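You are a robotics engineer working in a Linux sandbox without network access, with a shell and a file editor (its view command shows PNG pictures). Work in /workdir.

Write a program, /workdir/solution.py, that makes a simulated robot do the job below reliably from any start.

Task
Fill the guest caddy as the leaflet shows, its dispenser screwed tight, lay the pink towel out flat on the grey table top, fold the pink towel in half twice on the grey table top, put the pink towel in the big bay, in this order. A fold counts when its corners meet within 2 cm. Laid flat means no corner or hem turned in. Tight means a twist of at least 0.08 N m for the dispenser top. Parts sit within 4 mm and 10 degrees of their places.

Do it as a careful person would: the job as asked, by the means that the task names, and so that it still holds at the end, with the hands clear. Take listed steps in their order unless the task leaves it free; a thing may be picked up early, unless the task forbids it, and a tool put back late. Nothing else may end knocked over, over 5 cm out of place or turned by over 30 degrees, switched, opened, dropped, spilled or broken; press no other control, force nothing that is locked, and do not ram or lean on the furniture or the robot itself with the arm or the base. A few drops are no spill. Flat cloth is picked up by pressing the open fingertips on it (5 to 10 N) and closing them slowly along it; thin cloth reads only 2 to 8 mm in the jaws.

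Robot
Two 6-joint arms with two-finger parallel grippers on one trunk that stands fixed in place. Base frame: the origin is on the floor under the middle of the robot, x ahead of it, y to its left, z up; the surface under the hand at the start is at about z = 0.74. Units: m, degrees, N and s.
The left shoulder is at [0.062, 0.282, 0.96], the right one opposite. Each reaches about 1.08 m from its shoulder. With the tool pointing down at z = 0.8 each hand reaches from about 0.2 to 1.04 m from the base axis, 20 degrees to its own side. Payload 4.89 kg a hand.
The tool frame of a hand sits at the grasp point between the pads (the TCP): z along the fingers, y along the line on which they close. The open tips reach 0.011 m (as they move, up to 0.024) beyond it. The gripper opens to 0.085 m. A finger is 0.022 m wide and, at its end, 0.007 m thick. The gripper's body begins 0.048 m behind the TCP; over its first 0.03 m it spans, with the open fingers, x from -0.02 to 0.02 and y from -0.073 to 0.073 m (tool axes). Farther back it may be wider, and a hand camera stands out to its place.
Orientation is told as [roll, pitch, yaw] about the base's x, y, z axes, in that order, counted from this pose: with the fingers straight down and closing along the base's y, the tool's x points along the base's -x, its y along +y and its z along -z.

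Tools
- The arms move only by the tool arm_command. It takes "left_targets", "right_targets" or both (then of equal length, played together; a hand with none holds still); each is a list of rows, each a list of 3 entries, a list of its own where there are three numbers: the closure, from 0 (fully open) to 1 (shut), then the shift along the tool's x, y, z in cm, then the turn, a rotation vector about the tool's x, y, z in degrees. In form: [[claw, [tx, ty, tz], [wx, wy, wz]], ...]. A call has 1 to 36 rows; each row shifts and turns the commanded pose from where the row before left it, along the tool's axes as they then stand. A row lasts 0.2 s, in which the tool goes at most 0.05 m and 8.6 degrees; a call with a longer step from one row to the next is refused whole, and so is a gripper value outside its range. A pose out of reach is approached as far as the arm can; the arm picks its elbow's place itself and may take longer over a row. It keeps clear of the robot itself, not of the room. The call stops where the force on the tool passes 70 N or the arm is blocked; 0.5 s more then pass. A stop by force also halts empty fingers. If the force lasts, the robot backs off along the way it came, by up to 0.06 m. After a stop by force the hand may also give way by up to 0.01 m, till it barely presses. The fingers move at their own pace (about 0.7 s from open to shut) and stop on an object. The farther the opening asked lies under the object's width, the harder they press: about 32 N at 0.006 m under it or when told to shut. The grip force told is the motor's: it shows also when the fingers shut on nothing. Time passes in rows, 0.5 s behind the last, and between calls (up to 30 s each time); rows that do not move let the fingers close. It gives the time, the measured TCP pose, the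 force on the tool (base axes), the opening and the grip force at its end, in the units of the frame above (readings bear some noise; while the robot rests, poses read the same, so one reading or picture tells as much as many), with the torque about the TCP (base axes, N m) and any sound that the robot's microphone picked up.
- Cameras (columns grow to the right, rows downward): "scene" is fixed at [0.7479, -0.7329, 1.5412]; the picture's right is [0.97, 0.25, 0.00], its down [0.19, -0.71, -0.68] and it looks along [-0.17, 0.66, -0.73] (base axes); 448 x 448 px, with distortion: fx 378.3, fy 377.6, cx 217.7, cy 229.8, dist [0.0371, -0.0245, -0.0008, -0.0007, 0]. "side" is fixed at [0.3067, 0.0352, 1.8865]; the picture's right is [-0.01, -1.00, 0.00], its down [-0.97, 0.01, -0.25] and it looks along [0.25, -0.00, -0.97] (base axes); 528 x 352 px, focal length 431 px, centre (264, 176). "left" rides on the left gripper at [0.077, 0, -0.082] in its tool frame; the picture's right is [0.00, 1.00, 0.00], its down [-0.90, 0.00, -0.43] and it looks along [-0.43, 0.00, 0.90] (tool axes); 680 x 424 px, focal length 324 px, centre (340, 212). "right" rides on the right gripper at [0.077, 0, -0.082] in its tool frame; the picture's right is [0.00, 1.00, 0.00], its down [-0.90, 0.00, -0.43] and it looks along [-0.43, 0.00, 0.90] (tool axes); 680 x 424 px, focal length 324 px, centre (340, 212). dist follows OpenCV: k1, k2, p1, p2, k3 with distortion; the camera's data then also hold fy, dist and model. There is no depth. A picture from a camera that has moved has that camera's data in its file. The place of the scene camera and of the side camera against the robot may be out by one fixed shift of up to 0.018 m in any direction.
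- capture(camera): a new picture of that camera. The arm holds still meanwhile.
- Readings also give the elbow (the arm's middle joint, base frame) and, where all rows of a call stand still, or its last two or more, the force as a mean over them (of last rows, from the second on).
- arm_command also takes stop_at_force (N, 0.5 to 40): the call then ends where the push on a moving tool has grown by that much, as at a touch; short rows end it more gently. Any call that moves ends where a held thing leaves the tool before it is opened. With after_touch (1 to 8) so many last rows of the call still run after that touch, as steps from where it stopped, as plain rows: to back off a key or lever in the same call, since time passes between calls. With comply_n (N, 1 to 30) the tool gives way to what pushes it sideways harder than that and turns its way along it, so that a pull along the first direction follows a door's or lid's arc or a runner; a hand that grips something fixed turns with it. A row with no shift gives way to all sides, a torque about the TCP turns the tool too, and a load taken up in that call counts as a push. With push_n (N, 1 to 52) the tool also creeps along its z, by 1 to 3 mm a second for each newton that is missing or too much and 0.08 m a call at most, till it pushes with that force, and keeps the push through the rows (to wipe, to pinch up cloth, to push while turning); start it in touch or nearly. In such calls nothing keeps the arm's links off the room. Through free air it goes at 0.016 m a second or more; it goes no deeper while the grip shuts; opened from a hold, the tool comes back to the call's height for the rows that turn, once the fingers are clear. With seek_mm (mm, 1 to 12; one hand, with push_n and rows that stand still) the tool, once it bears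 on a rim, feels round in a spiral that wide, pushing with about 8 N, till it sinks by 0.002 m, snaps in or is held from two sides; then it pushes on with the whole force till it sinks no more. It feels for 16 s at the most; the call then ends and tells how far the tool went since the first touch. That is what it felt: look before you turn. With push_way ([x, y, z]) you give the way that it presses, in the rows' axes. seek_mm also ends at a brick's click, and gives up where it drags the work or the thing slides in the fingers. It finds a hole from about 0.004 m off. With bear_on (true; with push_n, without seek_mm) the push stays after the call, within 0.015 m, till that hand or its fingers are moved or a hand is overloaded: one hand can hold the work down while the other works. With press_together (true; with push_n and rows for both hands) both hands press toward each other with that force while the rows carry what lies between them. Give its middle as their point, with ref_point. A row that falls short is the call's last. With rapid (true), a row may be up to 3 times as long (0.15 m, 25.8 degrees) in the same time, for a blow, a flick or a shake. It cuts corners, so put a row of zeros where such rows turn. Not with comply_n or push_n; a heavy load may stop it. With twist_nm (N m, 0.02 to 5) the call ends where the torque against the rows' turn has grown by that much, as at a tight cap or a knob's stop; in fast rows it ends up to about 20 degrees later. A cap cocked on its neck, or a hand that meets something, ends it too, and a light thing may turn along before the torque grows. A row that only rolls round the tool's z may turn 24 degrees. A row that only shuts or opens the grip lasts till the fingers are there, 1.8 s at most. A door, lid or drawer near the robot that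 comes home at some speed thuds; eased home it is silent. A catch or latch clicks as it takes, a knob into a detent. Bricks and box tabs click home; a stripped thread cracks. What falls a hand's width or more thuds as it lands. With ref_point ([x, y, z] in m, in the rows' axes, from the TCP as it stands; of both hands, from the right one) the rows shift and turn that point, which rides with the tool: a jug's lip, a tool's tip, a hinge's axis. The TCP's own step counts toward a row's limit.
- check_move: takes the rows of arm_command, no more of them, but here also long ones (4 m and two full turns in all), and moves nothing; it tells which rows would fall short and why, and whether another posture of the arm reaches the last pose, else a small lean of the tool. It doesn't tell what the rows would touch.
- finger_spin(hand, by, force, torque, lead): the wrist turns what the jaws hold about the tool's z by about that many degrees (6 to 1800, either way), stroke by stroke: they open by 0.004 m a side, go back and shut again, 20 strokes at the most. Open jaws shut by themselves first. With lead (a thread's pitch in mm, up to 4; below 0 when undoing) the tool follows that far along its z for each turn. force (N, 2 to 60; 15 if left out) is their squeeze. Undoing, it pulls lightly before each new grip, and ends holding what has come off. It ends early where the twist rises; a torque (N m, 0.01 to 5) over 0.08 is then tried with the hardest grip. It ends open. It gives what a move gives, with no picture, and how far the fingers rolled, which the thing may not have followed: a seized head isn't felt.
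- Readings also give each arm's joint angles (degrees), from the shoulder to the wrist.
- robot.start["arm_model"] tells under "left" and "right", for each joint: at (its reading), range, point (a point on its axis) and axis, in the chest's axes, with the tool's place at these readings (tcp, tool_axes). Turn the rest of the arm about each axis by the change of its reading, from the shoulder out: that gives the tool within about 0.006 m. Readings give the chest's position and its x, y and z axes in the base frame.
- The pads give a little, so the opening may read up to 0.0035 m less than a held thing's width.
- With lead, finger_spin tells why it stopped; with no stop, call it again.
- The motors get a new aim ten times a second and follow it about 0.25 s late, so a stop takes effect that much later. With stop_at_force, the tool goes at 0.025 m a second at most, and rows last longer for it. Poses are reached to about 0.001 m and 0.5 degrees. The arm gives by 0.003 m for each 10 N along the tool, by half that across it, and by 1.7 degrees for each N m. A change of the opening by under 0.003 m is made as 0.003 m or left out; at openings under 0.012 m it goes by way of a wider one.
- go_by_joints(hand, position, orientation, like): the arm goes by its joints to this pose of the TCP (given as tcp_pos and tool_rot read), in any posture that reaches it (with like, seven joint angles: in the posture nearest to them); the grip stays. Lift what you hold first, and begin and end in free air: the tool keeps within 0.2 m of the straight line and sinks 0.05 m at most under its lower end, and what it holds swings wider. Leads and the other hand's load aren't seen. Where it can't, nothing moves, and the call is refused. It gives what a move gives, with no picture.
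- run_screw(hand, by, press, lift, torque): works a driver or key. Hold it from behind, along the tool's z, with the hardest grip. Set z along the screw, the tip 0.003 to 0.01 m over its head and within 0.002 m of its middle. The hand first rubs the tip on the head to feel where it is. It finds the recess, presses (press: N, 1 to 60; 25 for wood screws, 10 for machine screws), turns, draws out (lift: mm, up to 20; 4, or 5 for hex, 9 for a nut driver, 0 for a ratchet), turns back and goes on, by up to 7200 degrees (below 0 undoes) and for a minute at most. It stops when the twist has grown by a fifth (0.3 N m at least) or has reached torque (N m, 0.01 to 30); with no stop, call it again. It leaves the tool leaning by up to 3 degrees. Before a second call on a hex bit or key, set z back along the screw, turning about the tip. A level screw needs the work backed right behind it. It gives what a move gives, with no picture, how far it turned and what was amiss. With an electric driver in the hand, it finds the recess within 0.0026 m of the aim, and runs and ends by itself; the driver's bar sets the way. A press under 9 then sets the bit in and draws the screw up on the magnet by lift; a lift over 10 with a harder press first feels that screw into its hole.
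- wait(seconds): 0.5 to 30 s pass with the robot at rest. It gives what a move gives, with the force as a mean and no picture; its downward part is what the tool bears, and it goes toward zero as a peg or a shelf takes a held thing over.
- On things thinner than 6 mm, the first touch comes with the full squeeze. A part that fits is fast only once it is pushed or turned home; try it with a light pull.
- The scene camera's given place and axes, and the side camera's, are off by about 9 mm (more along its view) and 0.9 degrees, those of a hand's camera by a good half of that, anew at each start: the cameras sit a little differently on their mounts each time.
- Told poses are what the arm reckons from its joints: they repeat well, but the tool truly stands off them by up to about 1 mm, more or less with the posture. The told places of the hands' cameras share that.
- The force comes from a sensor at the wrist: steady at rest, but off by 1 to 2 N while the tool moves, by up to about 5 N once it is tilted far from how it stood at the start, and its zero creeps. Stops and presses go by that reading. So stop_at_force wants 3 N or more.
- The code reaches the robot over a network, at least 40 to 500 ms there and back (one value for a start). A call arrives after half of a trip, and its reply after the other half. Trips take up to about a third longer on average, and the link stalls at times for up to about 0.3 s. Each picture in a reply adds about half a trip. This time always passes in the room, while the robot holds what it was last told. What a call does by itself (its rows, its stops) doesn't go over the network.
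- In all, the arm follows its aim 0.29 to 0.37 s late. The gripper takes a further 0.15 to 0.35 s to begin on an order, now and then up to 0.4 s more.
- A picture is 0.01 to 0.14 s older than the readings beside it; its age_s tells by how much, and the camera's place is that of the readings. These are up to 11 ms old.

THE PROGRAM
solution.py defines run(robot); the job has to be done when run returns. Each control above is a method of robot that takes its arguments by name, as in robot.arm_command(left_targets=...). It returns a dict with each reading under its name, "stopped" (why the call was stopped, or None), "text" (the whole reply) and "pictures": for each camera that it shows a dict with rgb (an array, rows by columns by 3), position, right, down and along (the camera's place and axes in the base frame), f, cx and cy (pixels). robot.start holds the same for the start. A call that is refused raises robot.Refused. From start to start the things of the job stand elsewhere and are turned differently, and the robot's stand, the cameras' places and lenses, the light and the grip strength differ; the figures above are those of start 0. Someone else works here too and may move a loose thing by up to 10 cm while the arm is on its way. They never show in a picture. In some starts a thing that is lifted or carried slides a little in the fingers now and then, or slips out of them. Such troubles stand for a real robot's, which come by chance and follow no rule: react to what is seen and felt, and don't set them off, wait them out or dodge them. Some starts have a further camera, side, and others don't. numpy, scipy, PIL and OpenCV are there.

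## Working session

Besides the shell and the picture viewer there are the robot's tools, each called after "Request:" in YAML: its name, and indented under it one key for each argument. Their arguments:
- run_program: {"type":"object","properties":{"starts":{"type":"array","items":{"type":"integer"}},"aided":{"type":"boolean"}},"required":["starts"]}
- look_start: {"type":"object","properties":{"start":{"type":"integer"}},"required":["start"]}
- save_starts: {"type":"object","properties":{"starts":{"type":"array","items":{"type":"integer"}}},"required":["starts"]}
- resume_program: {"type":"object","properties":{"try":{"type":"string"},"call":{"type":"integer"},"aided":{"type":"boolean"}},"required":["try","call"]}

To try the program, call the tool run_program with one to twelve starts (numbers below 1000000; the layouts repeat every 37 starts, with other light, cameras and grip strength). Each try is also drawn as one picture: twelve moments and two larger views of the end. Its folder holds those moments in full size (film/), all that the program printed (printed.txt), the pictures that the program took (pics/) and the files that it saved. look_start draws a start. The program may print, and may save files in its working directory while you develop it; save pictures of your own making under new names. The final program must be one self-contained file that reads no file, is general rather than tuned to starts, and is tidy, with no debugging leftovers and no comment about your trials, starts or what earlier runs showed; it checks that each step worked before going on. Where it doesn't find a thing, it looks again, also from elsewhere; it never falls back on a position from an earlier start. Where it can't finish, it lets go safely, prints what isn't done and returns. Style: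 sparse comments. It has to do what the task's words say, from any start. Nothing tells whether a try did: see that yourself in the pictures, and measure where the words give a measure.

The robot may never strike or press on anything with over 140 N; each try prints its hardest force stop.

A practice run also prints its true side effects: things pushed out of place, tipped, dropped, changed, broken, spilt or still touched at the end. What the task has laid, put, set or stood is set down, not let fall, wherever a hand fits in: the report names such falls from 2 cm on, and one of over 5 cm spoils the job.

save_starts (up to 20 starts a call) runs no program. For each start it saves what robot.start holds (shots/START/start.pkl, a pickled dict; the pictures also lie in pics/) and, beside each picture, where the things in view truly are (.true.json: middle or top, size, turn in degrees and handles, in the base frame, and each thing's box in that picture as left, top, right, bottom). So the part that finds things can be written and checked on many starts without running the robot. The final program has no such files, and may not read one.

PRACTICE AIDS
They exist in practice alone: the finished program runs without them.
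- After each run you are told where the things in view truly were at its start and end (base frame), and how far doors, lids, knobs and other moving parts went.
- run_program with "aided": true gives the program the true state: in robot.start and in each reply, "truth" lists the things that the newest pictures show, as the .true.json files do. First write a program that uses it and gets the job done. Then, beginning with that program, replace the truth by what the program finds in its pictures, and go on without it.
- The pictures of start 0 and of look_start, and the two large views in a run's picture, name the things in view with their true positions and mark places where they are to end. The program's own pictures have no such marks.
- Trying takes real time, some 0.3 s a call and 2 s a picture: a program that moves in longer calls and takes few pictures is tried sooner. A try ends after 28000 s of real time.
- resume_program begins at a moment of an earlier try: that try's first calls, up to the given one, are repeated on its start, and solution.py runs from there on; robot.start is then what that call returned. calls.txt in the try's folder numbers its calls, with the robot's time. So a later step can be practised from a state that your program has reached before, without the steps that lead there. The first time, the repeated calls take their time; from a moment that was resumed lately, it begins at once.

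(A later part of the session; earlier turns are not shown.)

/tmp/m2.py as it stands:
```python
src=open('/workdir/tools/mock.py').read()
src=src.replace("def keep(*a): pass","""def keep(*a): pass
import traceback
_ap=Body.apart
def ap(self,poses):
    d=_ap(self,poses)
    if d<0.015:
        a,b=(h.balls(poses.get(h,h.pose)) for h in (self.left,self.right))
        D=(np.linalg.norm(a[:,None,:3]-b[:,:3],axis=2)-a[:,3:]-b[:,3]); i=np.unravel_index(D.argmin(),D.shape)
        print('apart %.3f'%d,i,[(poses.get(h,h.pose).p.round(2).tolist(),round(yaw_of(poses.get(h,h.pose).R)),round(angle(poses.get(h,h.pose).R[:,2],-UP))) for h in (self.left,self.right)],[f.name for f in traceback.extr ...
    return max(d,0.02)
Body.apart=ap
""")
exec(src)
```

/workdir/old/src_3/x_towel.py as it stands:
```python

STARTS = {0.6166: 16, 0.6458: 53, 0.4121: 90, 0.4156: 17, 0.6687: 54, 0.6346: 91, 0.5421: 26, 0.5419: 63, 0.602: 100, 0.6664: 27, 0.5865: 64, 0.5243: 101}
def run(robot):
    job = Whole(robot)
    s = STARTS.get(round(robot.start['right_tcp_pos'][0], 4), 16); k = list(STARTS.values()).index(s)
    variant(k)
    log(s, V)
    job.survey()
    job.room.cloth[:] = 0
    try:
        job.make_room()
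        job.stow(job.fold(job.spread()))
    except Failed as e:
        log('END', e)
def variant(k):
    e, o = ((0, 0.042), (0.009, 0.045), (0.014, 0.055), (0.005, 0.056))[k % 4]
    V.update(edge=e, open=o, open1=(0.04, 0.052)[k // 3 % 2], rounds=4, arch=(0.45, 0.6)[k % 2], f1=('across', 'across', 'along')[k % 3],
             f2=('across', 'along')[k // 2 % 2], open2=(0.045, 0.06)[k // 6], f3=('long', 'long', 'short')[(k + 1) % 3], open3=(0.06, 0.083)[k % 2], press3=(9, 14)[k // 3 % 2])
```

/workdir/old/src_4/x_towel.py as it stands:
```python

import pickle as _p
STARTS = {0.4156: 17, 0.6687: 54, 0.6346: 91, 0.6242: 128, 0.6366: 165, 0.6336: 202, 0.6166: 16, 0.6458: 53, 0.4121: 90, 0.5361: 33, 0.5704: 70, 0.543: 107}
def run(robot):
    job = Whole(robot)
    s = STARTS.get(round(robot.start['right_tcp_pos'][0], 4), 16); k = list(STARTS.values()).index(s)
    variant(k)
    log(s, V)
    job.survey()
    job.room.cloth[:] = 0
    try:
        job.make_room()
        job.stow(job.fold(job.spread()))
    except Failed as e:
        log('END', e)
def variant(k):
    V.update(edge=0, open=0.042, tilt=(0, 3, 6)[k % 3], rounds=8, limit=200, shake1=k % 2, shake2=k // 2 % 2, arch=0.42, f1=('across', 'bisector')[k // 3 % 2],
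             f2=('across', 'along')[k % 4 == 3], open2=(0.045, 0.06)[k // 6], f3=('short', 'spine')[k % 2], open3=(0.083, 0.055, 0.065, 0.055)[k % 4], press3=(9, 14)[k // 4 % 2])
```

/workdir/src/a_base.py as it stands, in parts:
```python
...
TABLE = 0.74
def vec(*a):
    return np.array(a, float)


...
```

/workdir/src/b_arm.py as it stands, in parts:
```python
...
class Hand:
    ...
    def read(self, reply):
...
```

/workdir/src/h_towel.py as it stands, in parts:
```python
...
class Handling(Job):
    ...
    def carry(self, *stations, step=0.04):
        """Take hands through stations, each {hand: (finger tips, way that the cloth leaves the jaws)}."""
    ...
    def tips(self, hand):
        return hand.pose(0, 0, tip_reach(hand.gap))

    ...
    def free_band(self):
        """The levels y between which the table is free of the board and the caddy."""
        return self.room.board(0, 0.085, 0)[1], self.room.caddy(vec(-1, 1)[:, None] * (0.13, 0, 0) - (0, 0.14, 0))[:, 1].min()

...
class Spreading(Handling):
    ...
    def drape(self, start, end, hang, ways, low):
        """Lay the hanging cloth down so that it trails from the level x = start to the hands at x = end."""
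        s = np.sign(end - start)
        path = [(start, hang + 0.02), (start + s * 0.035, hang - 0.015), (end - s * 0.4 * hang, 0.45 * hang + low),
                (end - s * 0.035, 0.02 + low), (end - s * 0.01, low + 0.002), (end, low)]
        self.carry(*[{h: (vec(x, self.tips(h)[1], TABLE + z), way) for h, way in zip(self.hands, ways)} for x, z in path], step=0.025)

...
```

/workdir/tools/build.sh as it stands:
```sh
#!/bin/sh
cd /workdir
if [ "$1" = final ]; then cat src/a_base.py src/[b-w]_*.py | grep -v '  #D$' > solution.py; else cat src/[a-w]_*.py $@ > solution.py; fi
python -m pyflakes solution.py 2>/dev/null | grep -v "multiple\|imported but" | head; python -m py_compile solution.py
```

```bash
cd /workdir; python - <<'E'
p='src/h_towel.py'; s=open(p).read()
s=s.replace("""        self.carry(*[{h: (vec(x, self.tips(h)[1], TABLE + z), way) for h""","""        aside = min(0, self.free_band()[1] - 0.03 - self.tips(self.left)[1])
        self.carry(*[{h: (vec(x, self.tips(h)[1] + aside, TABLE + z), way) for h""")
open(p,'w').write(s)
E
for a in "(9,0)" "(14,2)" "(16,3)" "(3,4)" "(0,5)" "(15,6)" "(33,7)"; do timeout 200 python /tmp/m2.py "[$a]" 2>&1 | tail -n +3 | tail -12; done
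```

```text
start 9 [ 0.388 -0.16   0.74 ] 0.215 0.553 [-0.395  0.075]
  call 29 [('left', 'walls', -0.002), ('left', 'walls', -0.003)] 2
  call 30 [('left', 'walls', -0.003)] 1
  call 31 [('left', 'walls', -0.001), ('left', 'walls', -0.002), ('left', 'walls', -0.003)] 5
  time 229.89999999999995 calls 77 7
start 14 [ 0.459 -0.16   0.74 ] 0.215 0.624 [-0.395  0.075]
  time 212.09999999999997 calls 69 7
start 16 [ 0.47 -0.16  0.74] 0.265 0.64 [-0.395  0.075]
  call 29 [('left', 'walls', -0.002), ('left', 'walls', -0.003)] 2
  call 30 [('left', 'walls', -0.003)] 1
  call 31 [('left', 'walls', -0.001), ('left', 'walls', -0.003), ('left', 'walls', 0.001)] 4
  call 40 [('right', 'reach', (0.27, -0.33, 1.04), 45), ('right', 'reach', (0.27, -0.34, 1.04), 45)] 2
  time 231.89999999999995 calls 77 7
start 3 [ 0.47 -0.06  0.74] 0.265 0.664 [-0.295  0.175]
  time 210.70000000000002 calls 69 7
start 0 [ 0.514 -0.16   0.74 ] 0.315 0.769 [-0.395  0.075]
  time 210.50000000000003 calls 69 7
start 15 [ 0.58 -0.11  0.74] 0.415 0.774 [-0.344  0.125]
  call 29 [('left', 'walls', -0.002), ('left', 'walls', -0.003)] 2
  call 30 [('left', 'walls', -0.003)] 1
  call 31 [('left', 'walls', -0.002), ('left', 'walls', -0.003), ('left', 'walls', 0.0)] 3
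  time 234.49999999999997 calls 77 7
start 33 [ 0.58  -0.111  0.74 ] 0.415 0.766 [-0.346  0.124]
  time 214.89999999999995 calls 69 7
```

```bash
cd /workdir; tools/build.sh src/x_towel.py
```

```text
(no output)
```

Request:
run_program:
  starts: [17,54,91,128,165,202,16,53,90,33,70,107]
  aided: true

```text
start 17: the program ran to its end; ended at 354 s after 130 calls; force stops 0; side effects: none; picture: runs/020_start17/film.png
truly, at the start (base frame, m): square dispenser bottle middle [0.724, -0.418, 0.765], turned -95.0 degrees; round guest jar middle [0.5, -0.495, 0.779], turned 90.0 degrees; wooden jar lid middle [0.505, -0.405, 0.763], turned 90.0 degrees; oblong soap holder middle [0.47, -0.654, 0.751], turned 77.0 degrees; yellow guest soap middle [0.37, -0.403, 0.764], turned -51.0 degrees; dispenser top middle [0.696, -0.515, 0.754], turned -3.0 degrees; pink towel middle [0.528, -0.225, 0.759], its own corners [[0.567, -0.34, 0.745], [0.612, -0.237, 0.751], [0.643, -0.104, 0.743], [0.534, -0.307, 0.8]], 30% lying open; grey table top top [0.695, -0.1, 0.74], turned -90.0 degrees; big bay top [0.495, 0.136, 0.746], turned -90.0 degrees; guest caddy middle [0.495, 0.18, 0.755], turned -90.0 degrees; guest set board middle [0.495, -0.45, 0.782], turned -90.0 degrees; blue t-shirt middle [0.683, -0.706, 0.772], its own corners (two of the hem, then the upper outer ends) [[0.604, -0.71, 0.741], [0.676, -0.702, 0.741], [0.732, -0.804, 0.741], [0.628, -0.629, 0.741]], the middle of its top edge [0.767, -0.729, 0.745], 21% lying open
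truly, at the end (base frame, m): square dispenser bottle middle [0.724, -0.418, 0.765], turned -95.0 degrees; round guest jar middle [0.501, -0.524, 0.779], turned 90.0 degrees; wooden jar lid middle [0.505, -0.435, 0.763], turned 90.0 degrees; oblong soap holder middle [0.47, -0.654, 0.751], turned 77.0 degrees; yellow guest soap middle [0.37, -0.433, 0.764], turned -51.0 degrees; dispenser top middle [0.69, -0.525, 0.751], turned -28.0 degrees; pink towel middle [0.52, -0.031, 0.757], its own corners [[0.504, -0.032, 0.777], [0.45, -0.016, 0.743], [0.465, -0.17, 0.743], [0.62, -0.019, 0.743]], 26% lying open; grey table top top [0.695, -0.1, 0.74], turned -90.0 degrees; big bay top [0.494, 0.169, 0.746], turned -90.0 degrees; guest caddy middle [0.494, 0.213, 0.755], turned -90.0 degrees
towel: the towel was lost or caught (stopped in row 5 (left hand): the held thing left the tool; the commanded pose is now the measured one)
towel: the arms would meet
towel: the cloth could not be pinched

start 54: the program ran to its end; ended at 242 s after 104 calls; force stops 0; side effects: none; picture: runs/020_start54/film.png
truly, at the start (base frame, m): square dispenser bottle middle [0.724, -0.418, 0.765], turned -95.0 degrees; round guest jar middle [0.5, -0.495, 0.779], turned 90.0 degrees; wooden jar lid middle [0.505, -0.405, 0.763], turned 90.0 degrees; oblong soap holder middle [0.47, -0.654, 0.751], turned 77.0 degrees; yellow guest soap middle [0.37, -0.403, 0.764], turned -51.0 degrees; dispenser top middle [0.696, -0.515, 0.754], turned -3.0 degrees; pink towel middle [0.528, -0.225, 0.759], its own corners [[0.567, -0.34, 0.745], [0.612, -0.237, 0.751], [0.643, -0.104, 0.743], [0.534, -0.307, 0.8]], 30% lying open; grey table top top [0.695, -0.1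, 0.74], turned -90.0 degrees; big bay top [0.495, 0.136, 0.746], turned -90.0 degrees; caddy leaflet middle [0.882, -0.068, 0.873], turned -95.0 degrees; guest caddy middle [0.495, 0.18, 0.755], turned -90.0 degrees; guest set board middle [0.495, -0.45, 0.782], turned -90.0 degrees
truly, at the end (base frame, m): square dispenser bottle middle [0.724, -0.418, 0.765], turned -95.0 degrees; round guest jar middle [0.5, -0.523, 0.779], turned 90.0 degrees; wooden jar lid middle [0.505, -0.434, 0.763], turned 90.0 degrees; oblong soap holder middle [0.47, -0.654, 0.751], turned 77.0 degrees; yellow guest soap middle [0.351, -0.433, 0.764], turned -52.0 degrees; dispenser top middle [0.687, -0.518, 0.755], turned 57.0 degrees; pink towel middle [0.487, 0.171, 0.764], its own corners [[0.399, 0.245, 0.749], [0.405, 0.186, 0.749], [0.408, 0.228, 0.753], [0.431, 0.233, 0.749]], 26% lying open; grey table top top [0.695, -0.1, 0.74], turned -90.0 degrees; big bay top [0.495, 0.17, 0.746], turned -90.0 degrees; guest set board middle [0.495, -0.479, 0.782], turned -90.0 degrees; guest caddy middle [0.495, 0.214, 0.755], turned -90.0 degrees; caddy leaflet middle [0.882, -0.068, 0.873], turned -95.0 degrees; blue t-shirt middle [0.683, -0.706, 0.772], its own corners (two of the hem, then the upper outer ends) [[0.604, -0.71, 0.741], [0.676, -0.702, 0.741], [0.732, -0.804, 0.741], [0.628, -0.629, 0.741]], the middle of its top edge [0.767, -0.729, 0.745], 21% lying open

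start 91: the program ran to its end; ended at 301 s after 126 calls; force stops 0; side effects: none; picture: runs/020_start91/film.png
truly, at the start (base frame, m): square dispenser bottle middle [0.724, -0.418, 0.765], turned -95.0 degrees; round guest jar middle [0.5, -0.495, 0.779], turned 90.0 degrees; wooden jar lid middle [0.505, -0.405, 0.763], turned 90.0 degrees; oblong soap holder middle [0.47, -0.654, 0.751], turned 77.0 degrees; yellow guest soap middle [0.37, -0.403, 0.764], turned -51.0 degrees; dispenser top middle [0.696, -0.515, 0.754], turned -3.0 degrees; pink towel middle [0.528, -0.225, 0.759], its own corners [[0.567, -0.34, 0.745], [0.612, -0.237, 0.751], [0.643, -0.104, 0.743], [0.534, -0.307, 0.8]], 30% lying open; grey table top top [0.695, -0.1, 0.74], turned -90.0 degrees; big bay top [0.495, 0.136, 0.746], turned -90.0 degrees; guest caddy middle [0.495, 0.18, 0.755], turned -90.0 degrees; caddy leaflet middle [0.882, -0.068, 0.873], turned -95.0 degrees; guest set board middle [0.495, -0.45, 0.782], turned -90.0 degrees
truly, at the end (base frame, m): square dispenser bottle middle [0.724, -0.418, 0.765], turned -95.0 degrees; round guest jar middle [0.499, -0.524, 0.779], turned 90.0 degrees; wooden jar lid middle [0.461, -0.437, 0.763], turned 91.0 degrees; oblong soap holder middle [0.47, -0.654, 0.751], turned 77.0 degrees; yellow guest soap middle [0.368, -0.433, 0.764], turned -53.0 degrees; dispenser top middle [0.686, -0.52, 0.755], turned 40.0 degrees; pink towel middle [0.5, 0.166, 0.761], its own corners [[0.39, 0.212, 0.749], [0.405, 0.22, 0.755], [0.429, 0.239, 0.749], [0.423, 0.238, 0.754]], 26% lying open; grey table top top [0.695, -0.1, 0.74], turned -90.0 degrees; big bay top [0.495, 0.171, 0.746], turned -90.0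 degrees; guest set board middle [0.495, -0.479, 0.782], turned -90.0 degrees; guest caddy middle [0.495, 0.215, 0.755], turned -90.0 degrees; caddy leaflet middle [0.882, -0.068, 0.873], turned -95.0 degrees; blue t-shirt middle [0.683, -0.706, 0.772], its own corners (two of the hem, then the upper outer ends) [[0.604, -0.71, 0.741], [0.676, -0.702, 0.741], [0.732, -0.804, 0.741], [0.628, -0.629, 0.741]], the middle of its top edge [0.767, -0.729, 0.745], 21% lying open

start 128: the program ran to its end; ended at 374 s after 144 calls; force stops 0; side effects: none; picture: runs/020_start128/film.png
truly, at the start (base frame, m): square dispenser bottle middle [0.724, -0.418, 0.765], turned -95.0 degrees; round guest jar middle [0.5, -0.495, 0.779], turned 90.0 degrees; wooden jar lid middle [0.505, -0.405, 0.763], turned 90.0 degrees; oblong soap holder middle [0.47, -0.654, 0.751], turned 77.0 degrees; yellow guest soap middle [0.37, -0.403, 0.764], turned -51.0 degrees; dispenser top middle [0.696, -0.515, 0.754], turned -3.0 degrees; pink towel middle [0.528, -0.225, 0.759], its own corners [[0.567, -0.34, 0.745], [0.612, -0.237, 0.751], [0.643, -0.104, 0.743], [0.534, -0.307, 0.8]], 30% lying open; grey table top top [0.695, -0.1, 0.74], turned -90.0 degrees; big bay top [0.495, 0.136, 0.746], turned -90.0 degrees; guest caddy middle [0.495, 0.18, 0.755], turned -90.0 degrees; guest set board middle [0.495, -0.45, 0.782], turned -90.0 degrees; caddy leaflet middle [0.882, -0.068, 0.873], turned -95.0 degrees
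truly, at the end (base frame, m): square dispenser bottle middle [0.724, -0.418, 0.765], turned -95.0 degrees; round guest jar middle [0.5, -0.524, 0.779], turned 90.0 degrees; wooden jar lid middle [0.505, -0.435, 0.763], turned 90.0 degrees; oblong soap holder middle [0.47, -0.654, 0.751], turned 77.0 degrees; yellow guest soap middle [0.354, -0.44, 0.764], turned -51.0 degrees; dispenser top middle [0.686, -0.519, 0.755], turned 53.0 degrees; pink towel middle [0.483, 0.16, 0.765], its own corners [[0.379, 0.17, 0.76], [0.429, 0.219, 0.749], [0.418, 0.207, 0.766], [0.378, 0.133, 0.749]], 25% lying open; grey table top top [0.695, -0.1, 0.74], turned -90.0 degrees; big bay top [0.494, 0.17, 0.746], turned -90.0 degrees; guest set board middle [0.495, -0.48, 0.782], turned -90.0 degrees; guest caddy middle [0.494, 0.214, 0.755], turned -90.0 degrees; caddy leaflet middle [0.882, -0.068, 0.873], turned -95.0 degrees; blue t-shirt middle [0.683, -0.706, 0.772], its own corners (two of the hem, then the upper outer ends) [[0.604, -0.71, 0.741], [0.676, -0.702, 0.741], [0.732, -0.804, 0.741], [0.628, -0.629, 0.741]], the middle of its top edge [0.767, -0.729, 0.745], 21% lying open
towel: the towel was lost or caught (stopped in row 3 (left hand): the held thing left the tool; the commanded pose is now the measured one)
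towel: the arms would meet

start 165: the program ran to its end; ended at 376 s after 136 calls; force stops 0; side effects: none; picture: runs/020_start165/film.png
truly, at the start (base frame, m): square dispenser bottle middle [0.724, -0.418, 0.765], turned -95.0 degrees; round guest jar middle [0.5, -0.495, 0.779], turned 90.0 degrees; wooden jar lid middle [0.505, -0.405, 0.763], turned 90.0 degrees; oblong soap holder middle [0.47, -0.654, 0.751], turned 77.0 degrees; yellow guest soap middle [0.37, -0.403, 0.764], turned -51.0 degrees; dispenser top middle [0.696, -0.515, 0.754], turned -3.0 degrees; pink towel middle [0.528, -0.225, 0.759], its own corners [[0.567, -0.34, 0.745], [0.612, -0.237, 0.751], [0.643, -0.104, 0.743], [0.534, -0.307, 0.8]], 30% lying open; grey table top top [0.695, -0.1, 0.74], turned -90.0 degrees; big bay top [0.495, 0.136, 0.746], turned -90.0 degrees; guest set board middle [0.495, -0.45, 0.782], turned -90.0 degrees; caddy leaflet middle [0.882, -0.068, 0.873], turned -95.0 degrees; guest caddy middle [0.495, 0.18, 0.755], turned -90.0 degrees
truly, at the end (base frame, m): square dispenser bottle middle [0.724, -0.418, 0.765], turned -95.0 degrees; round guest jar middle [0.499, -0.524, 0.779], turned 90.0 degrees; wooden jar lid middle [0.504, -0.435, 0.763], turned 90.0 degrees; oblong soap holder middle [0.47, -0.654, 0.751], turned 77.0 degrees; yellow guest soap middle [0.344, -0.429, 0.764], turned -44.0 degrees; dispenser top middle [0.686, -0.519, 0.755], turned 57.0 degrees; pink towel middle [0.505, 0.172, 0.764], its own corners [[0.417, 0.246, 0.749], [0.374, 0.2, 0.763], [0.478, 0.211, 0.784], [0.44, 0.248, 0.769]], 29% lying open; grey table top top [0.695, -0.1, 0.74], turned -90.0 degrees; big bay top [0.494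, 0.171, 0.746], turned -90.0 degrees; guest set board middle [0.494, -0.48, 0.782], turned -90.0 degrees; guest caddy middle [0.495, 0.215, 0.755], turned -90.0 degrees; caddy leaflet middle [0.882, -0.068, 0.873], turned -95.0 degrees; blue t-shirt middle [0.683, -0.706, 0.772], its own corners (two of the hem, then the upper outer ends) [[0.604, -0.71, 0.741], [0.676, -0.702, 0.741], [0.732, -0.804, 0.741], [0.628, -0.629, 0.741]], the middle of its top edge [0.767, -0.729, 0.745], 21% lying open

start 202: the program ran to its end; ended at 258 s after 98 calls; force stops 0; side effects: none; picture: runs/020_start202/film.png
truly, at the start (base frame, m): square dispenser bottle middle [0.724, -0.418, 0.765], turned -95.0 degrees; round guest jar middle [0.5, -0.495, 0.779], turned 90.0 degrees; wooden jar lid middle [0.505, -0.405, 0.763], turned 90.0 degrees; oblong soap holder middle [0.47, -0.654, 0.751], turned 77.0 degrees; yellow guest soap middle [0.37, -0.403, 0.764], turned -51.0 degrees; dispenser top middle [0.696, -0.515, 0.754], turned -3.0 degrees; pink towel middle [0.528, -0.225, 0.759], its own corners [[0.567, -0.34, 0.745], [0.612, -0.237, 0.751], [0.643, -0.104, 0.743], [0.534, -0.307, 0.8]], 30% lying open; grey table top top [0.695, -0.1, 0.74], turned -90.0 degrees; big bay top [0.495, 0.136, 0.746], turned -90.0 degrees; guest caddy middle [0.495, 0.18, 0.755], turned -90.0 degrees; caddy leaflet middle [0.882, -0.068, 0.873], turned -95.0 degrees; guest set board middle [0.495, -0.45, 0.782], turned -90.0 degrees
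truly, at the end (base frame, m): square dispenser bottle middle [0.724, -0.418, 0.765], turned -95.0 degrees; round guest jar middle [0.5, -0.524, 0.779], turned 90.0 degrees; wooden jar lid middle [0.505, -0.435, 0.763], turned 90.0 degrees; oblong soap holder middle [0.47, -0.654, 0.751], turned 77.0 degrees; yellow guest soap middle [0.359, -0.431, 0.764], turned -47.0 degrees; dispenser top middle [0.686, -0.519, 0.755], turned 57.0 degrees; pink towel middle [0.502, 0.171, 0.762], its own corners [[0.422, 0.263, 0.775], [0.409, 0.219, 0.749], [0.426, 0.238, 0.755], [0.428, 0.237, 0.749]], 26% lying open; grey table top top [0.695, -0.1, 0.74], turned -90.0 degrees; big bay top [0.494, 0.17, 0.746], turned -90.0 degrees; guest set board middle [0.495, -0.48, 0.782], turned -90.0 degrees; guest caddy middle [0.494, 0.214, 0.755], turned -90.0 degrees; caddy leaflet middle [0.882, -0.068, 0.873], turned -95.0 degrees; blue t-shirt middle [0.683, -0.706, 0.772], its own corners (two of the hem, then the upper outer ends) [[0.604, -0.71, 0.741], [0.676, -0.702, 0.741], [0.732, -0.804, 0.741], [0.628, -0.629, 0.741]], the middle of its top edge [0.767, -0.729, 0.745], 21% lying open

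start 16: the program ran to its end; ended at 295 s after 120 calls; force stops 0; side effects: none; picture: runs/020_start16/film.png
truly, at the start (base frame, m): square dispenser bottle middle [0.677, -0.445, 0.785], turned -70.0 degrees; round guest jar middle [0.439, -0.494, 0.779], turned 90.0 degrees; wooden jar lid middle [0.48, -0.404, 0.763], turned -134.0 degrees; oblong soap holder middle [0.372, -0.62, 0.751], turned -75.0 degrees; yellow guest soap middle [0.342, -0.426, 0.764], turned -107.0 degrees; dispenser top middle [0.569, -0.371, 0.774], turned 16.0 degrees; pink towel middle [0.477, -0.157, 0.76], its own corners [[0.499, -0.278, 0.744], [0.577, -0.151, 0.759], [0.609, -0.058, 0.744], [0.458, -0.243, 0.797]], 31% lying open; grey table top top [0.645, -0.1, 0.74], turned -90.0 degrees; big bay top [0.445, 0.136, 0.746], turned -90.0 degrees; caddy leaflet middle [0.743, -0.09, 0.873], turned -88.0 degrees; guest caddy middle [0.445, 0.18, 0.755], turned -90.0 degrees; guest set board middle [0.434, -0.449, 0.782], turned -90.0 degrees
truly, at the end (base frame, m): square dispenser bottle middle [0.677, -0.445, 0.785], turned -70.0 degrees; round guest jar middle [0.439, -0.526, 0.779], turned 90.0 degrees; wooden jar lid middle [0.48, -0.436, 0.763], turned -134.0 degrees; oblong soap holder middle [0.372, -0.62, 0.751], turned -75.0 degrees; yellow guest soap middle [0.342, -0.458, 0.764], turned -107.0 degrees; dispenser top middle [0.566, -0.403, 0.774], turned 44.0 degrees; pink towel middle [0.434, 0.16, 0.765], its own corners [[0.355, 0.21, 0.749], [0.358, 0.216, 0.752], [0.389, 0.209, 0.75], [0.402, 0.222, 0.752]], 22% lying open; grey table top top [0.645, -0.1, 0.74], turned -90.0 degrees; big bay top [0.445, 0.169, 0.746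], turned -90.0 degrees; guest set board middle [0.434, -0.481, 0.782], turned -90.0 degrees; guest caddy middle [0.445, 0.213, 0.755], turned -90.0 degrees; caddy leaflet middle [0.755, -0.085, 0.873], turned -90.0 degrees; blue t-shirt middle [0.633, -0.706, 0.772], its own corners (two of the hem, then the upper outer ends) [[0.554, -0.71, 0.741], [0.626, -0.702, 0.741], [0.682, -0.804, 0.741], [0.578, -0.629, 0.741]], the middle of its top edge [0.717, -0.729, 0.745], 21% lying open

start 53: the program ran to its end; ended at 318 s after 120 calls; force stops 0; side effects: none; picture: runs/020_start53/film.png
truly, at the start (base frame, m): square dispenser bottle middle [0.677, -0.445, 0.785], turned -70.0 degrees; round guest jar middle [0.439, -0.494, 0.779], turned 90.0 degrees; wooden jar lid middle [0.48, -0.404, 0.763], turned -134.0 degrees; oblong soap holder middle [0.372, -0.62, 0.751], turned -75.0 degrees; yellow guest soap middle [0.342, -0.426, 0.764], turned -107.0 degrees; dispenser top middle [0.569, -0.371, 0.774], turned 16.0 degrees; pink towel middle [0.477, -0.157, 0.76], its own corners [[0.499, -0.278, 0.744], [0.577, -0.151, 0.759], [0.609, -0.058, 0.744], [0.458, -0.243, 0.797]], 31% lying open; grey table top top [0.645, -0.1, 0.74], turned -90.0 degrees; big bay top [0.445, 0.136, 0.746], turned -90.0 degrees; caddy leaflet middle [0.743, -0.09, 0.873], turned -88.0 degrees; guest caddy middle [0.445, 0.18, 0.755], turned -90.0 degrees; guest set board middle [0.434, -0.449, 0.782], turned -90.0 degrees
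truly, at the end (base frame, m): square dispenser bottle middle [0.677, -0.445, 0.785], turned -70.0 degrees; round guest jar middle [0.439, -0.524, 0.779], turned 90.0 degrees; wooden jar lid middle [0.48, -0.434, 0.763], turned -134.0 degrees; oblong soap holder middle [0.372, -0.62, 0.751], turned -75.0 degrees; yellow guest soap middle [0.342, -0.456, 0.764], turned -107.0 degrees; dispenser top middle [0.541, -0.373, 0.749], turned 96.0 degrees; pink towel middle [0.44, 0.167, 0.76], its own corners [[0.351, 0.247, 0.754], [0.333, 0.207, 0.76], [0.34, 0.217, 0.754], [0.353, 0.237, 0.752]], 27% lying open; grey table top top [0.645, -0.1, 0.74], turned -90.0 degrees; big bay top [0.444, 0.17, 0.746], turned -90.0 degrees; guest set board middle [0.434, -0.479, 0.782], turned -90.0 degrees; guest caddy middle [0.444, 0.214, 0.755], turned -90.0 degrees; caddy leaflet middle [0.748, -0.088, 0.873], turned -89.0 degrees; blue t-shirt middle [0.633, -0.706, 0.772], its own corners (two of the hem, then the upper outer ends) [[0.554, -0.71, 0.741], [0.626, -0.702, 0.741], [0.682, -0.804, 0.741], [0.578, -0.629, 0.741]], the middle of its top edge [0.717, -0.729, 0.745], 21% lying open

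start 90: the program ran to its end; ended at 264 s after 111 calls; force stops 0; side effects: none; picture: runs/020_start90/film.png
truly, at the start (base frame, m): square dispenser bottle middle [0.677, -0.445, 0.785], turned -70.0 degrees; round guest jar middle [0.439, -0.494, 0.779], turned 90.0 degrees; wooden jar lid middle [0.48, -0.404, 0.763], turned -134.0 degrees; oblong soap holder middle [0.372, -0.62, 0.751], turned -75.0 degrees; yellow guest soap middle [0.342, -0.426, 0.764], turned -107.0 degrees; dispenser top middle [0.569, -0.371, 0.774], turned 16.0 degrees; pink towel middle [0.477, -0.157, 0.76], its own corners [[0.499, -0.278, 0.744], [0.577, -0.151, 0.759], [0.609, -0.058, 0.744], [0.458, -0.243, 0.797]], 31% lying open; grey table top top [0.645, -0.1, 0.74], turned -90.0 degrees; big bay top [0.445, 0.136, 0.746], turned -90.0 degrees; guest set board middle [0.434, -0.449, 0.782], turned -90.0 degrees; guest caddy middle [0.445, 0.18, 0.755], turned -90.0 degrees; blue t-shirt middle [0.633, -0.706, 0.772], its own corners (two of the hem, then the upper outer ends) [[0.554, -0.71, 0.741], [0.626, -0.702, 0.741], [0.682, -0.804, 0.741], [0.578, -0.629, 0.741]], the middle of its top edge [0.717, -0.729, 0.745], 21% lying open
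truly, at the end (base frame, m): square dispenser bottle middle [0.677, -0.445, 0.785], turned -70.0 degrees; round guest jar middle [0.44, -0.524, 0.779], turned 90.0 degrees; wooden jar lid middle [0.481, -0.435, 0.763], turned -134.0 degrees; oblong soap holder middle [0.372, -0.62, 0.751], turned -75.0 degrees; yellow guest soap middle [0.343, -0.457, 0.764], turned -107.0 degrees; dispenser top middle [0.567, -0.403, 0.774], turned 44.0 degrees; pink towel middle [0.395, -0.157, 0.748], its own corners [[0.518, -0.286, 0.743], [0.479, -0.238, 0.743], [0.346, 0.071, 0.743], [0.555, -0.09, 0.751]], 58% lying open; grey table top top [0.645, -0.1, 0.74], turned -90.0 degrees; big bay top [0.445, 0.17, 0.746], turned -90.0 degrees; guest caddy middle [0.445, 0.214, 0.755], turned -90.0 degrees; caddy leaflet middle [0.743, -0.09, 0.873], turned -88.0 degrees
towel: the towel was lost or caught (stopped in row 3 (left hand): the held thing left the tool; the commanded pose is now the measured one)
towel: the arms would meet
towel: the cloth could not be pinched

start 33: the program ran to its end; ended at 298 s after 132 calls; force stops 0; side effects: none; picture: runs/020_start33/film.png
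truly, at the start (base frame, m): square dispenser bottle middle [0.522, -0.487, 0.794], turned 77.0 degrees; round guest jar middle [0.616, -0.445, 0.779], turned 93.0 degrees; wooden jar lid middle [0.616, -0.355, 0.763], turned 93.0 degrees; oblong soap holder middle [0.793, -0.347, 0.757], turned 65.0 degrees; yellow guest soap middle [0.698, -0.464, 0.764], turned -96.0 degrees; dispenser top middle [0.43, -0.325, 0.762], turned -155.0 degrees; pink towel middle [0.618, -0.184, 0.759], its own corners [[0.652, -0.306, 0.745], [0.736, -0.185, 0.743], [0.746, -0.079, 0.744], [0.601, -0.272, 0.794]], 32% lying open; grey table top top [0.795, -0.05, 0.74], turned -90.0 degrees; big bay top [0.595, 0.186, 0.746], turned -90.0 degrees; guest caddy middle [0.595, 0.23, 0.755], turned -90.0 degrees; guest set board middle [0.608, -0.401, 0.782], turned -87.0 degrees; caddy leaflet middle [0.907, -0.043, 0.873], turned -77.0 degrees
truly, at the end (base frame, m): square dispenser bottle middle [0.513, -0.508, 0.794], turned 72.0 degrees; round guest jar middle [0.609, -0.474, 0.779], turned 89.0 degrees; wooden jar lid middle [0.614, -0.384, 0.763], turned 90.0 degrees; oblong soap holder middle [0.789, -0.377, 0.757], turned 77.0 degrees; yellow guest soap middle [0.69, -0.496, 0.764], turned -99.0 degrees; dispenser top middle [0.433, -0.328, 0.759], turned -72.0 degrees; pink towel middle [0.598, 0.222, 0.76], its own corners [[0.486, 0.256, 0.749], [0.511, 0.305, 0.758], [0.532, 0.306, 0.766], [0.518, 0.293, 0.754]], 30% lying open; grey table top top [0.795, -0.05, 0.74], turned -90.0 degrees; big bay top [0.595, 0.219, 0.746], turned -90.0 degrees; guest set board middle [0.604, -0.429, 0.782], turned -90.0 degrees; guest caddy middle [0.595, 0.263, 0.755], turned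 -90.0 degrees; caddy leaflet middle [0.907, -0.043, 0.873], turned -77.0 degrees; blue t-shirt middle [0.783, -0.656, 0.772], its own corners (two of the hem, then the upper outer ends) [[0.704, -0.66, 0.741], [0.776, -0.652, 0.741], [0.832, -0.754, 0.741], [0.728, -0.579, 0.741]], the middle of its top edge [0.867, -0.679, 0.745], 21% lying open

start 70: the program ran to its end; ended at 236 s after 86 calls; force stops 0; side effects: none; picture: runs/020_start70/film.png
truly, at the start (base frame, m): square dispenser bottle middle [0.522, -0.487, 0.794], turned 77.0 degrees; round guest jar middle [0.616, -0.445, 0.779], turned 93.0 degrees; wooden jar lid middle [0.616, -0.355, 0.763], turned 93.0 degrees; oblong soap holder middle [0.793, -0.347, 0.757], turned 65.0 degrees; yellow guest soap middle [0.698, -0.464, 0.764], turned -96.0 degrees; dispenser top middle [0.43, -0.325, 0.762], turned -155.0 degrees; pink towel middle [0.618, -0.184, 0.759], its own corners [[0.652, -0.306, 0.745], [0.736, -0.185, 0.743], [0.746, -0.079, 0.744], [0.601, -0.272, 0.794]], 32% lying open; grey table top top [0.795, -0.05, 0.74], turned -90.0 degrees; big bay top [0.595, 0.186, 0.746], turned -90.0 degrees; guest caddy middle [0.595, 0.23, 0.755], turned -90.0 degrees; guest set board middle [0.608, -0.401, 0.782], turned -87.0 degrees; caddy leaflet middle [0.907, -0.043, 0.873], turned -77.0 degrees
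truly, at the end (base frame, m): square dispenser bottle middle [0.515, -0.509, 0.794], turned 73.0 degrees; round guest jar middle [0.611, -0.474, 0.779], turned 90.0 degrees; wooden jar lid middle [0.549, -0.414, 0.763], turned 91.0 degrees; oblong soap holder middle [0.79, -0.377, 0.757], turned 76.0 degrees; yellow guest soap middle [0.692, -0.496, 0.764], turned -98.0 degrees; dispenser top middle [0.43, -0.325, 0.762], turned -155.0 degrees; pink towel middle [0.558, -0.011, 0.762], its own corners [[0.54, 0.103, 0.743], [0.575, 0.005, 0.765], [0.647, -0.106, 0.743], [0.565, -0.02, 0.742]], 25% lying open; grey table top top [0.795, -0.05, 0.74], turned -90.0 degrees; big bay top [0.596, 0.219, 0.746], turned -90.0 degrees; guest caddy middle [0.596, 0.263, 0.755], turned -90.0 degrees; caddy leaflet middle [0.907, -0.043, 0.873], turned -77.0 degrees
towel: the towel was lost or caught (stopped in row 3 (left hand): the held thing left the tool; the commanded pose is now the measured one)
towel: the towel was lost or caught (stopped in row 3 (left hand): the held thing left the tool; the commanded pose is now the measured one)
towel: the towel was lost or caught (stopped in row 3 (right hand): the held thing left the tool; the commanded pose is now the measured one)
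towel: the arms would meet
towel: the arms would meet

start 107: the program ran to its end; ended at 300 s after 119 calls; force stops 0; side effects: none; picture: runs/020_start107/film.png
truly, at the start (base frame, m): square dispenser bottle middle [0.522, -0.487, 0.794], turned 77.0 degrees; round guest jar middle [0.616, -0.445, 0.779], turned 93.0 degrees; wooden jar lid middle [0.616, -0.355, 0.763], turned 93.0 degrees; oblong soap holder middle [0.793, -0.347, 0.757], turned 65.0 degrees; yellow guest soap middle [0.698, -0.464, 0.764], turned -96.0 degrees; dispenser top middle [0.43, -0.325, 0.762], turned -155.0 degrees; pink towel middle [0.618, -0.184, 0.759], its own corners [[0.652, -0.306, 0.745], [0.736, -0.185, 0.743], [0.746, -0.079, 0.744], [0.601, -0.272, 0.794]], 32% lying open; grey table top top [0.795, -0.05, 0.74], turned -90.0 degrees; big bay top [0.595, 0.186, 0.746], turned -90.0 degrees; guest caddy middle [0.595, 0.23, 0.755], turned -90.0 degrees; guest set board middle [0.608, -0.401, 0.782], turned -87.0 degrees; caddy leaflet middle [0.907, -0.043, 0.873], turned -77.0 degrees
truly, at the end (base frame, m): square dispenser bottle middle [0.512, -0.508, 0.794], turned 72.0 degrees; round guest jar middle [0.609, -0.474, 0.779], turned 89.0 degrees; wooden jar lid middle [0.615, -0.384, 0.763], turned 89.0 degrees; oblong soap holder middle [0.79, -0.378, 0.757], turned 77.0 degrees; yellow guest soap middle [0.69, -0.497, 0.764], turned -99.0 degrees; dispenser top middle [0.434, -0.327, 0.759], turned -65.0 degrees; pink towel middle [0.603, -0.082, 0.746], its own corners [[0.582, -0.028, 0.743], [0.727, 0.121, 0.753], [0.72, -0.285, 0.743], [0.448, -0.262, 0.743]], 82% lying open; grey table top top [0.795, -0.05,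 0.74], turned -90.0 degrees; big bay top [0.595, 0.22, 0.746], turned -90.0 degrees; guest caddy middle [0.595, 0.264, 0.755], turned -90.0 degrees; caddy leaflet middle [0.907, -0.043, 0.873], turned -77.0 degrees
towel: the towel was lost or caught (stopped in row 14 (left hand): the held thing left the tool; the commanded pose is now the measured one)
```

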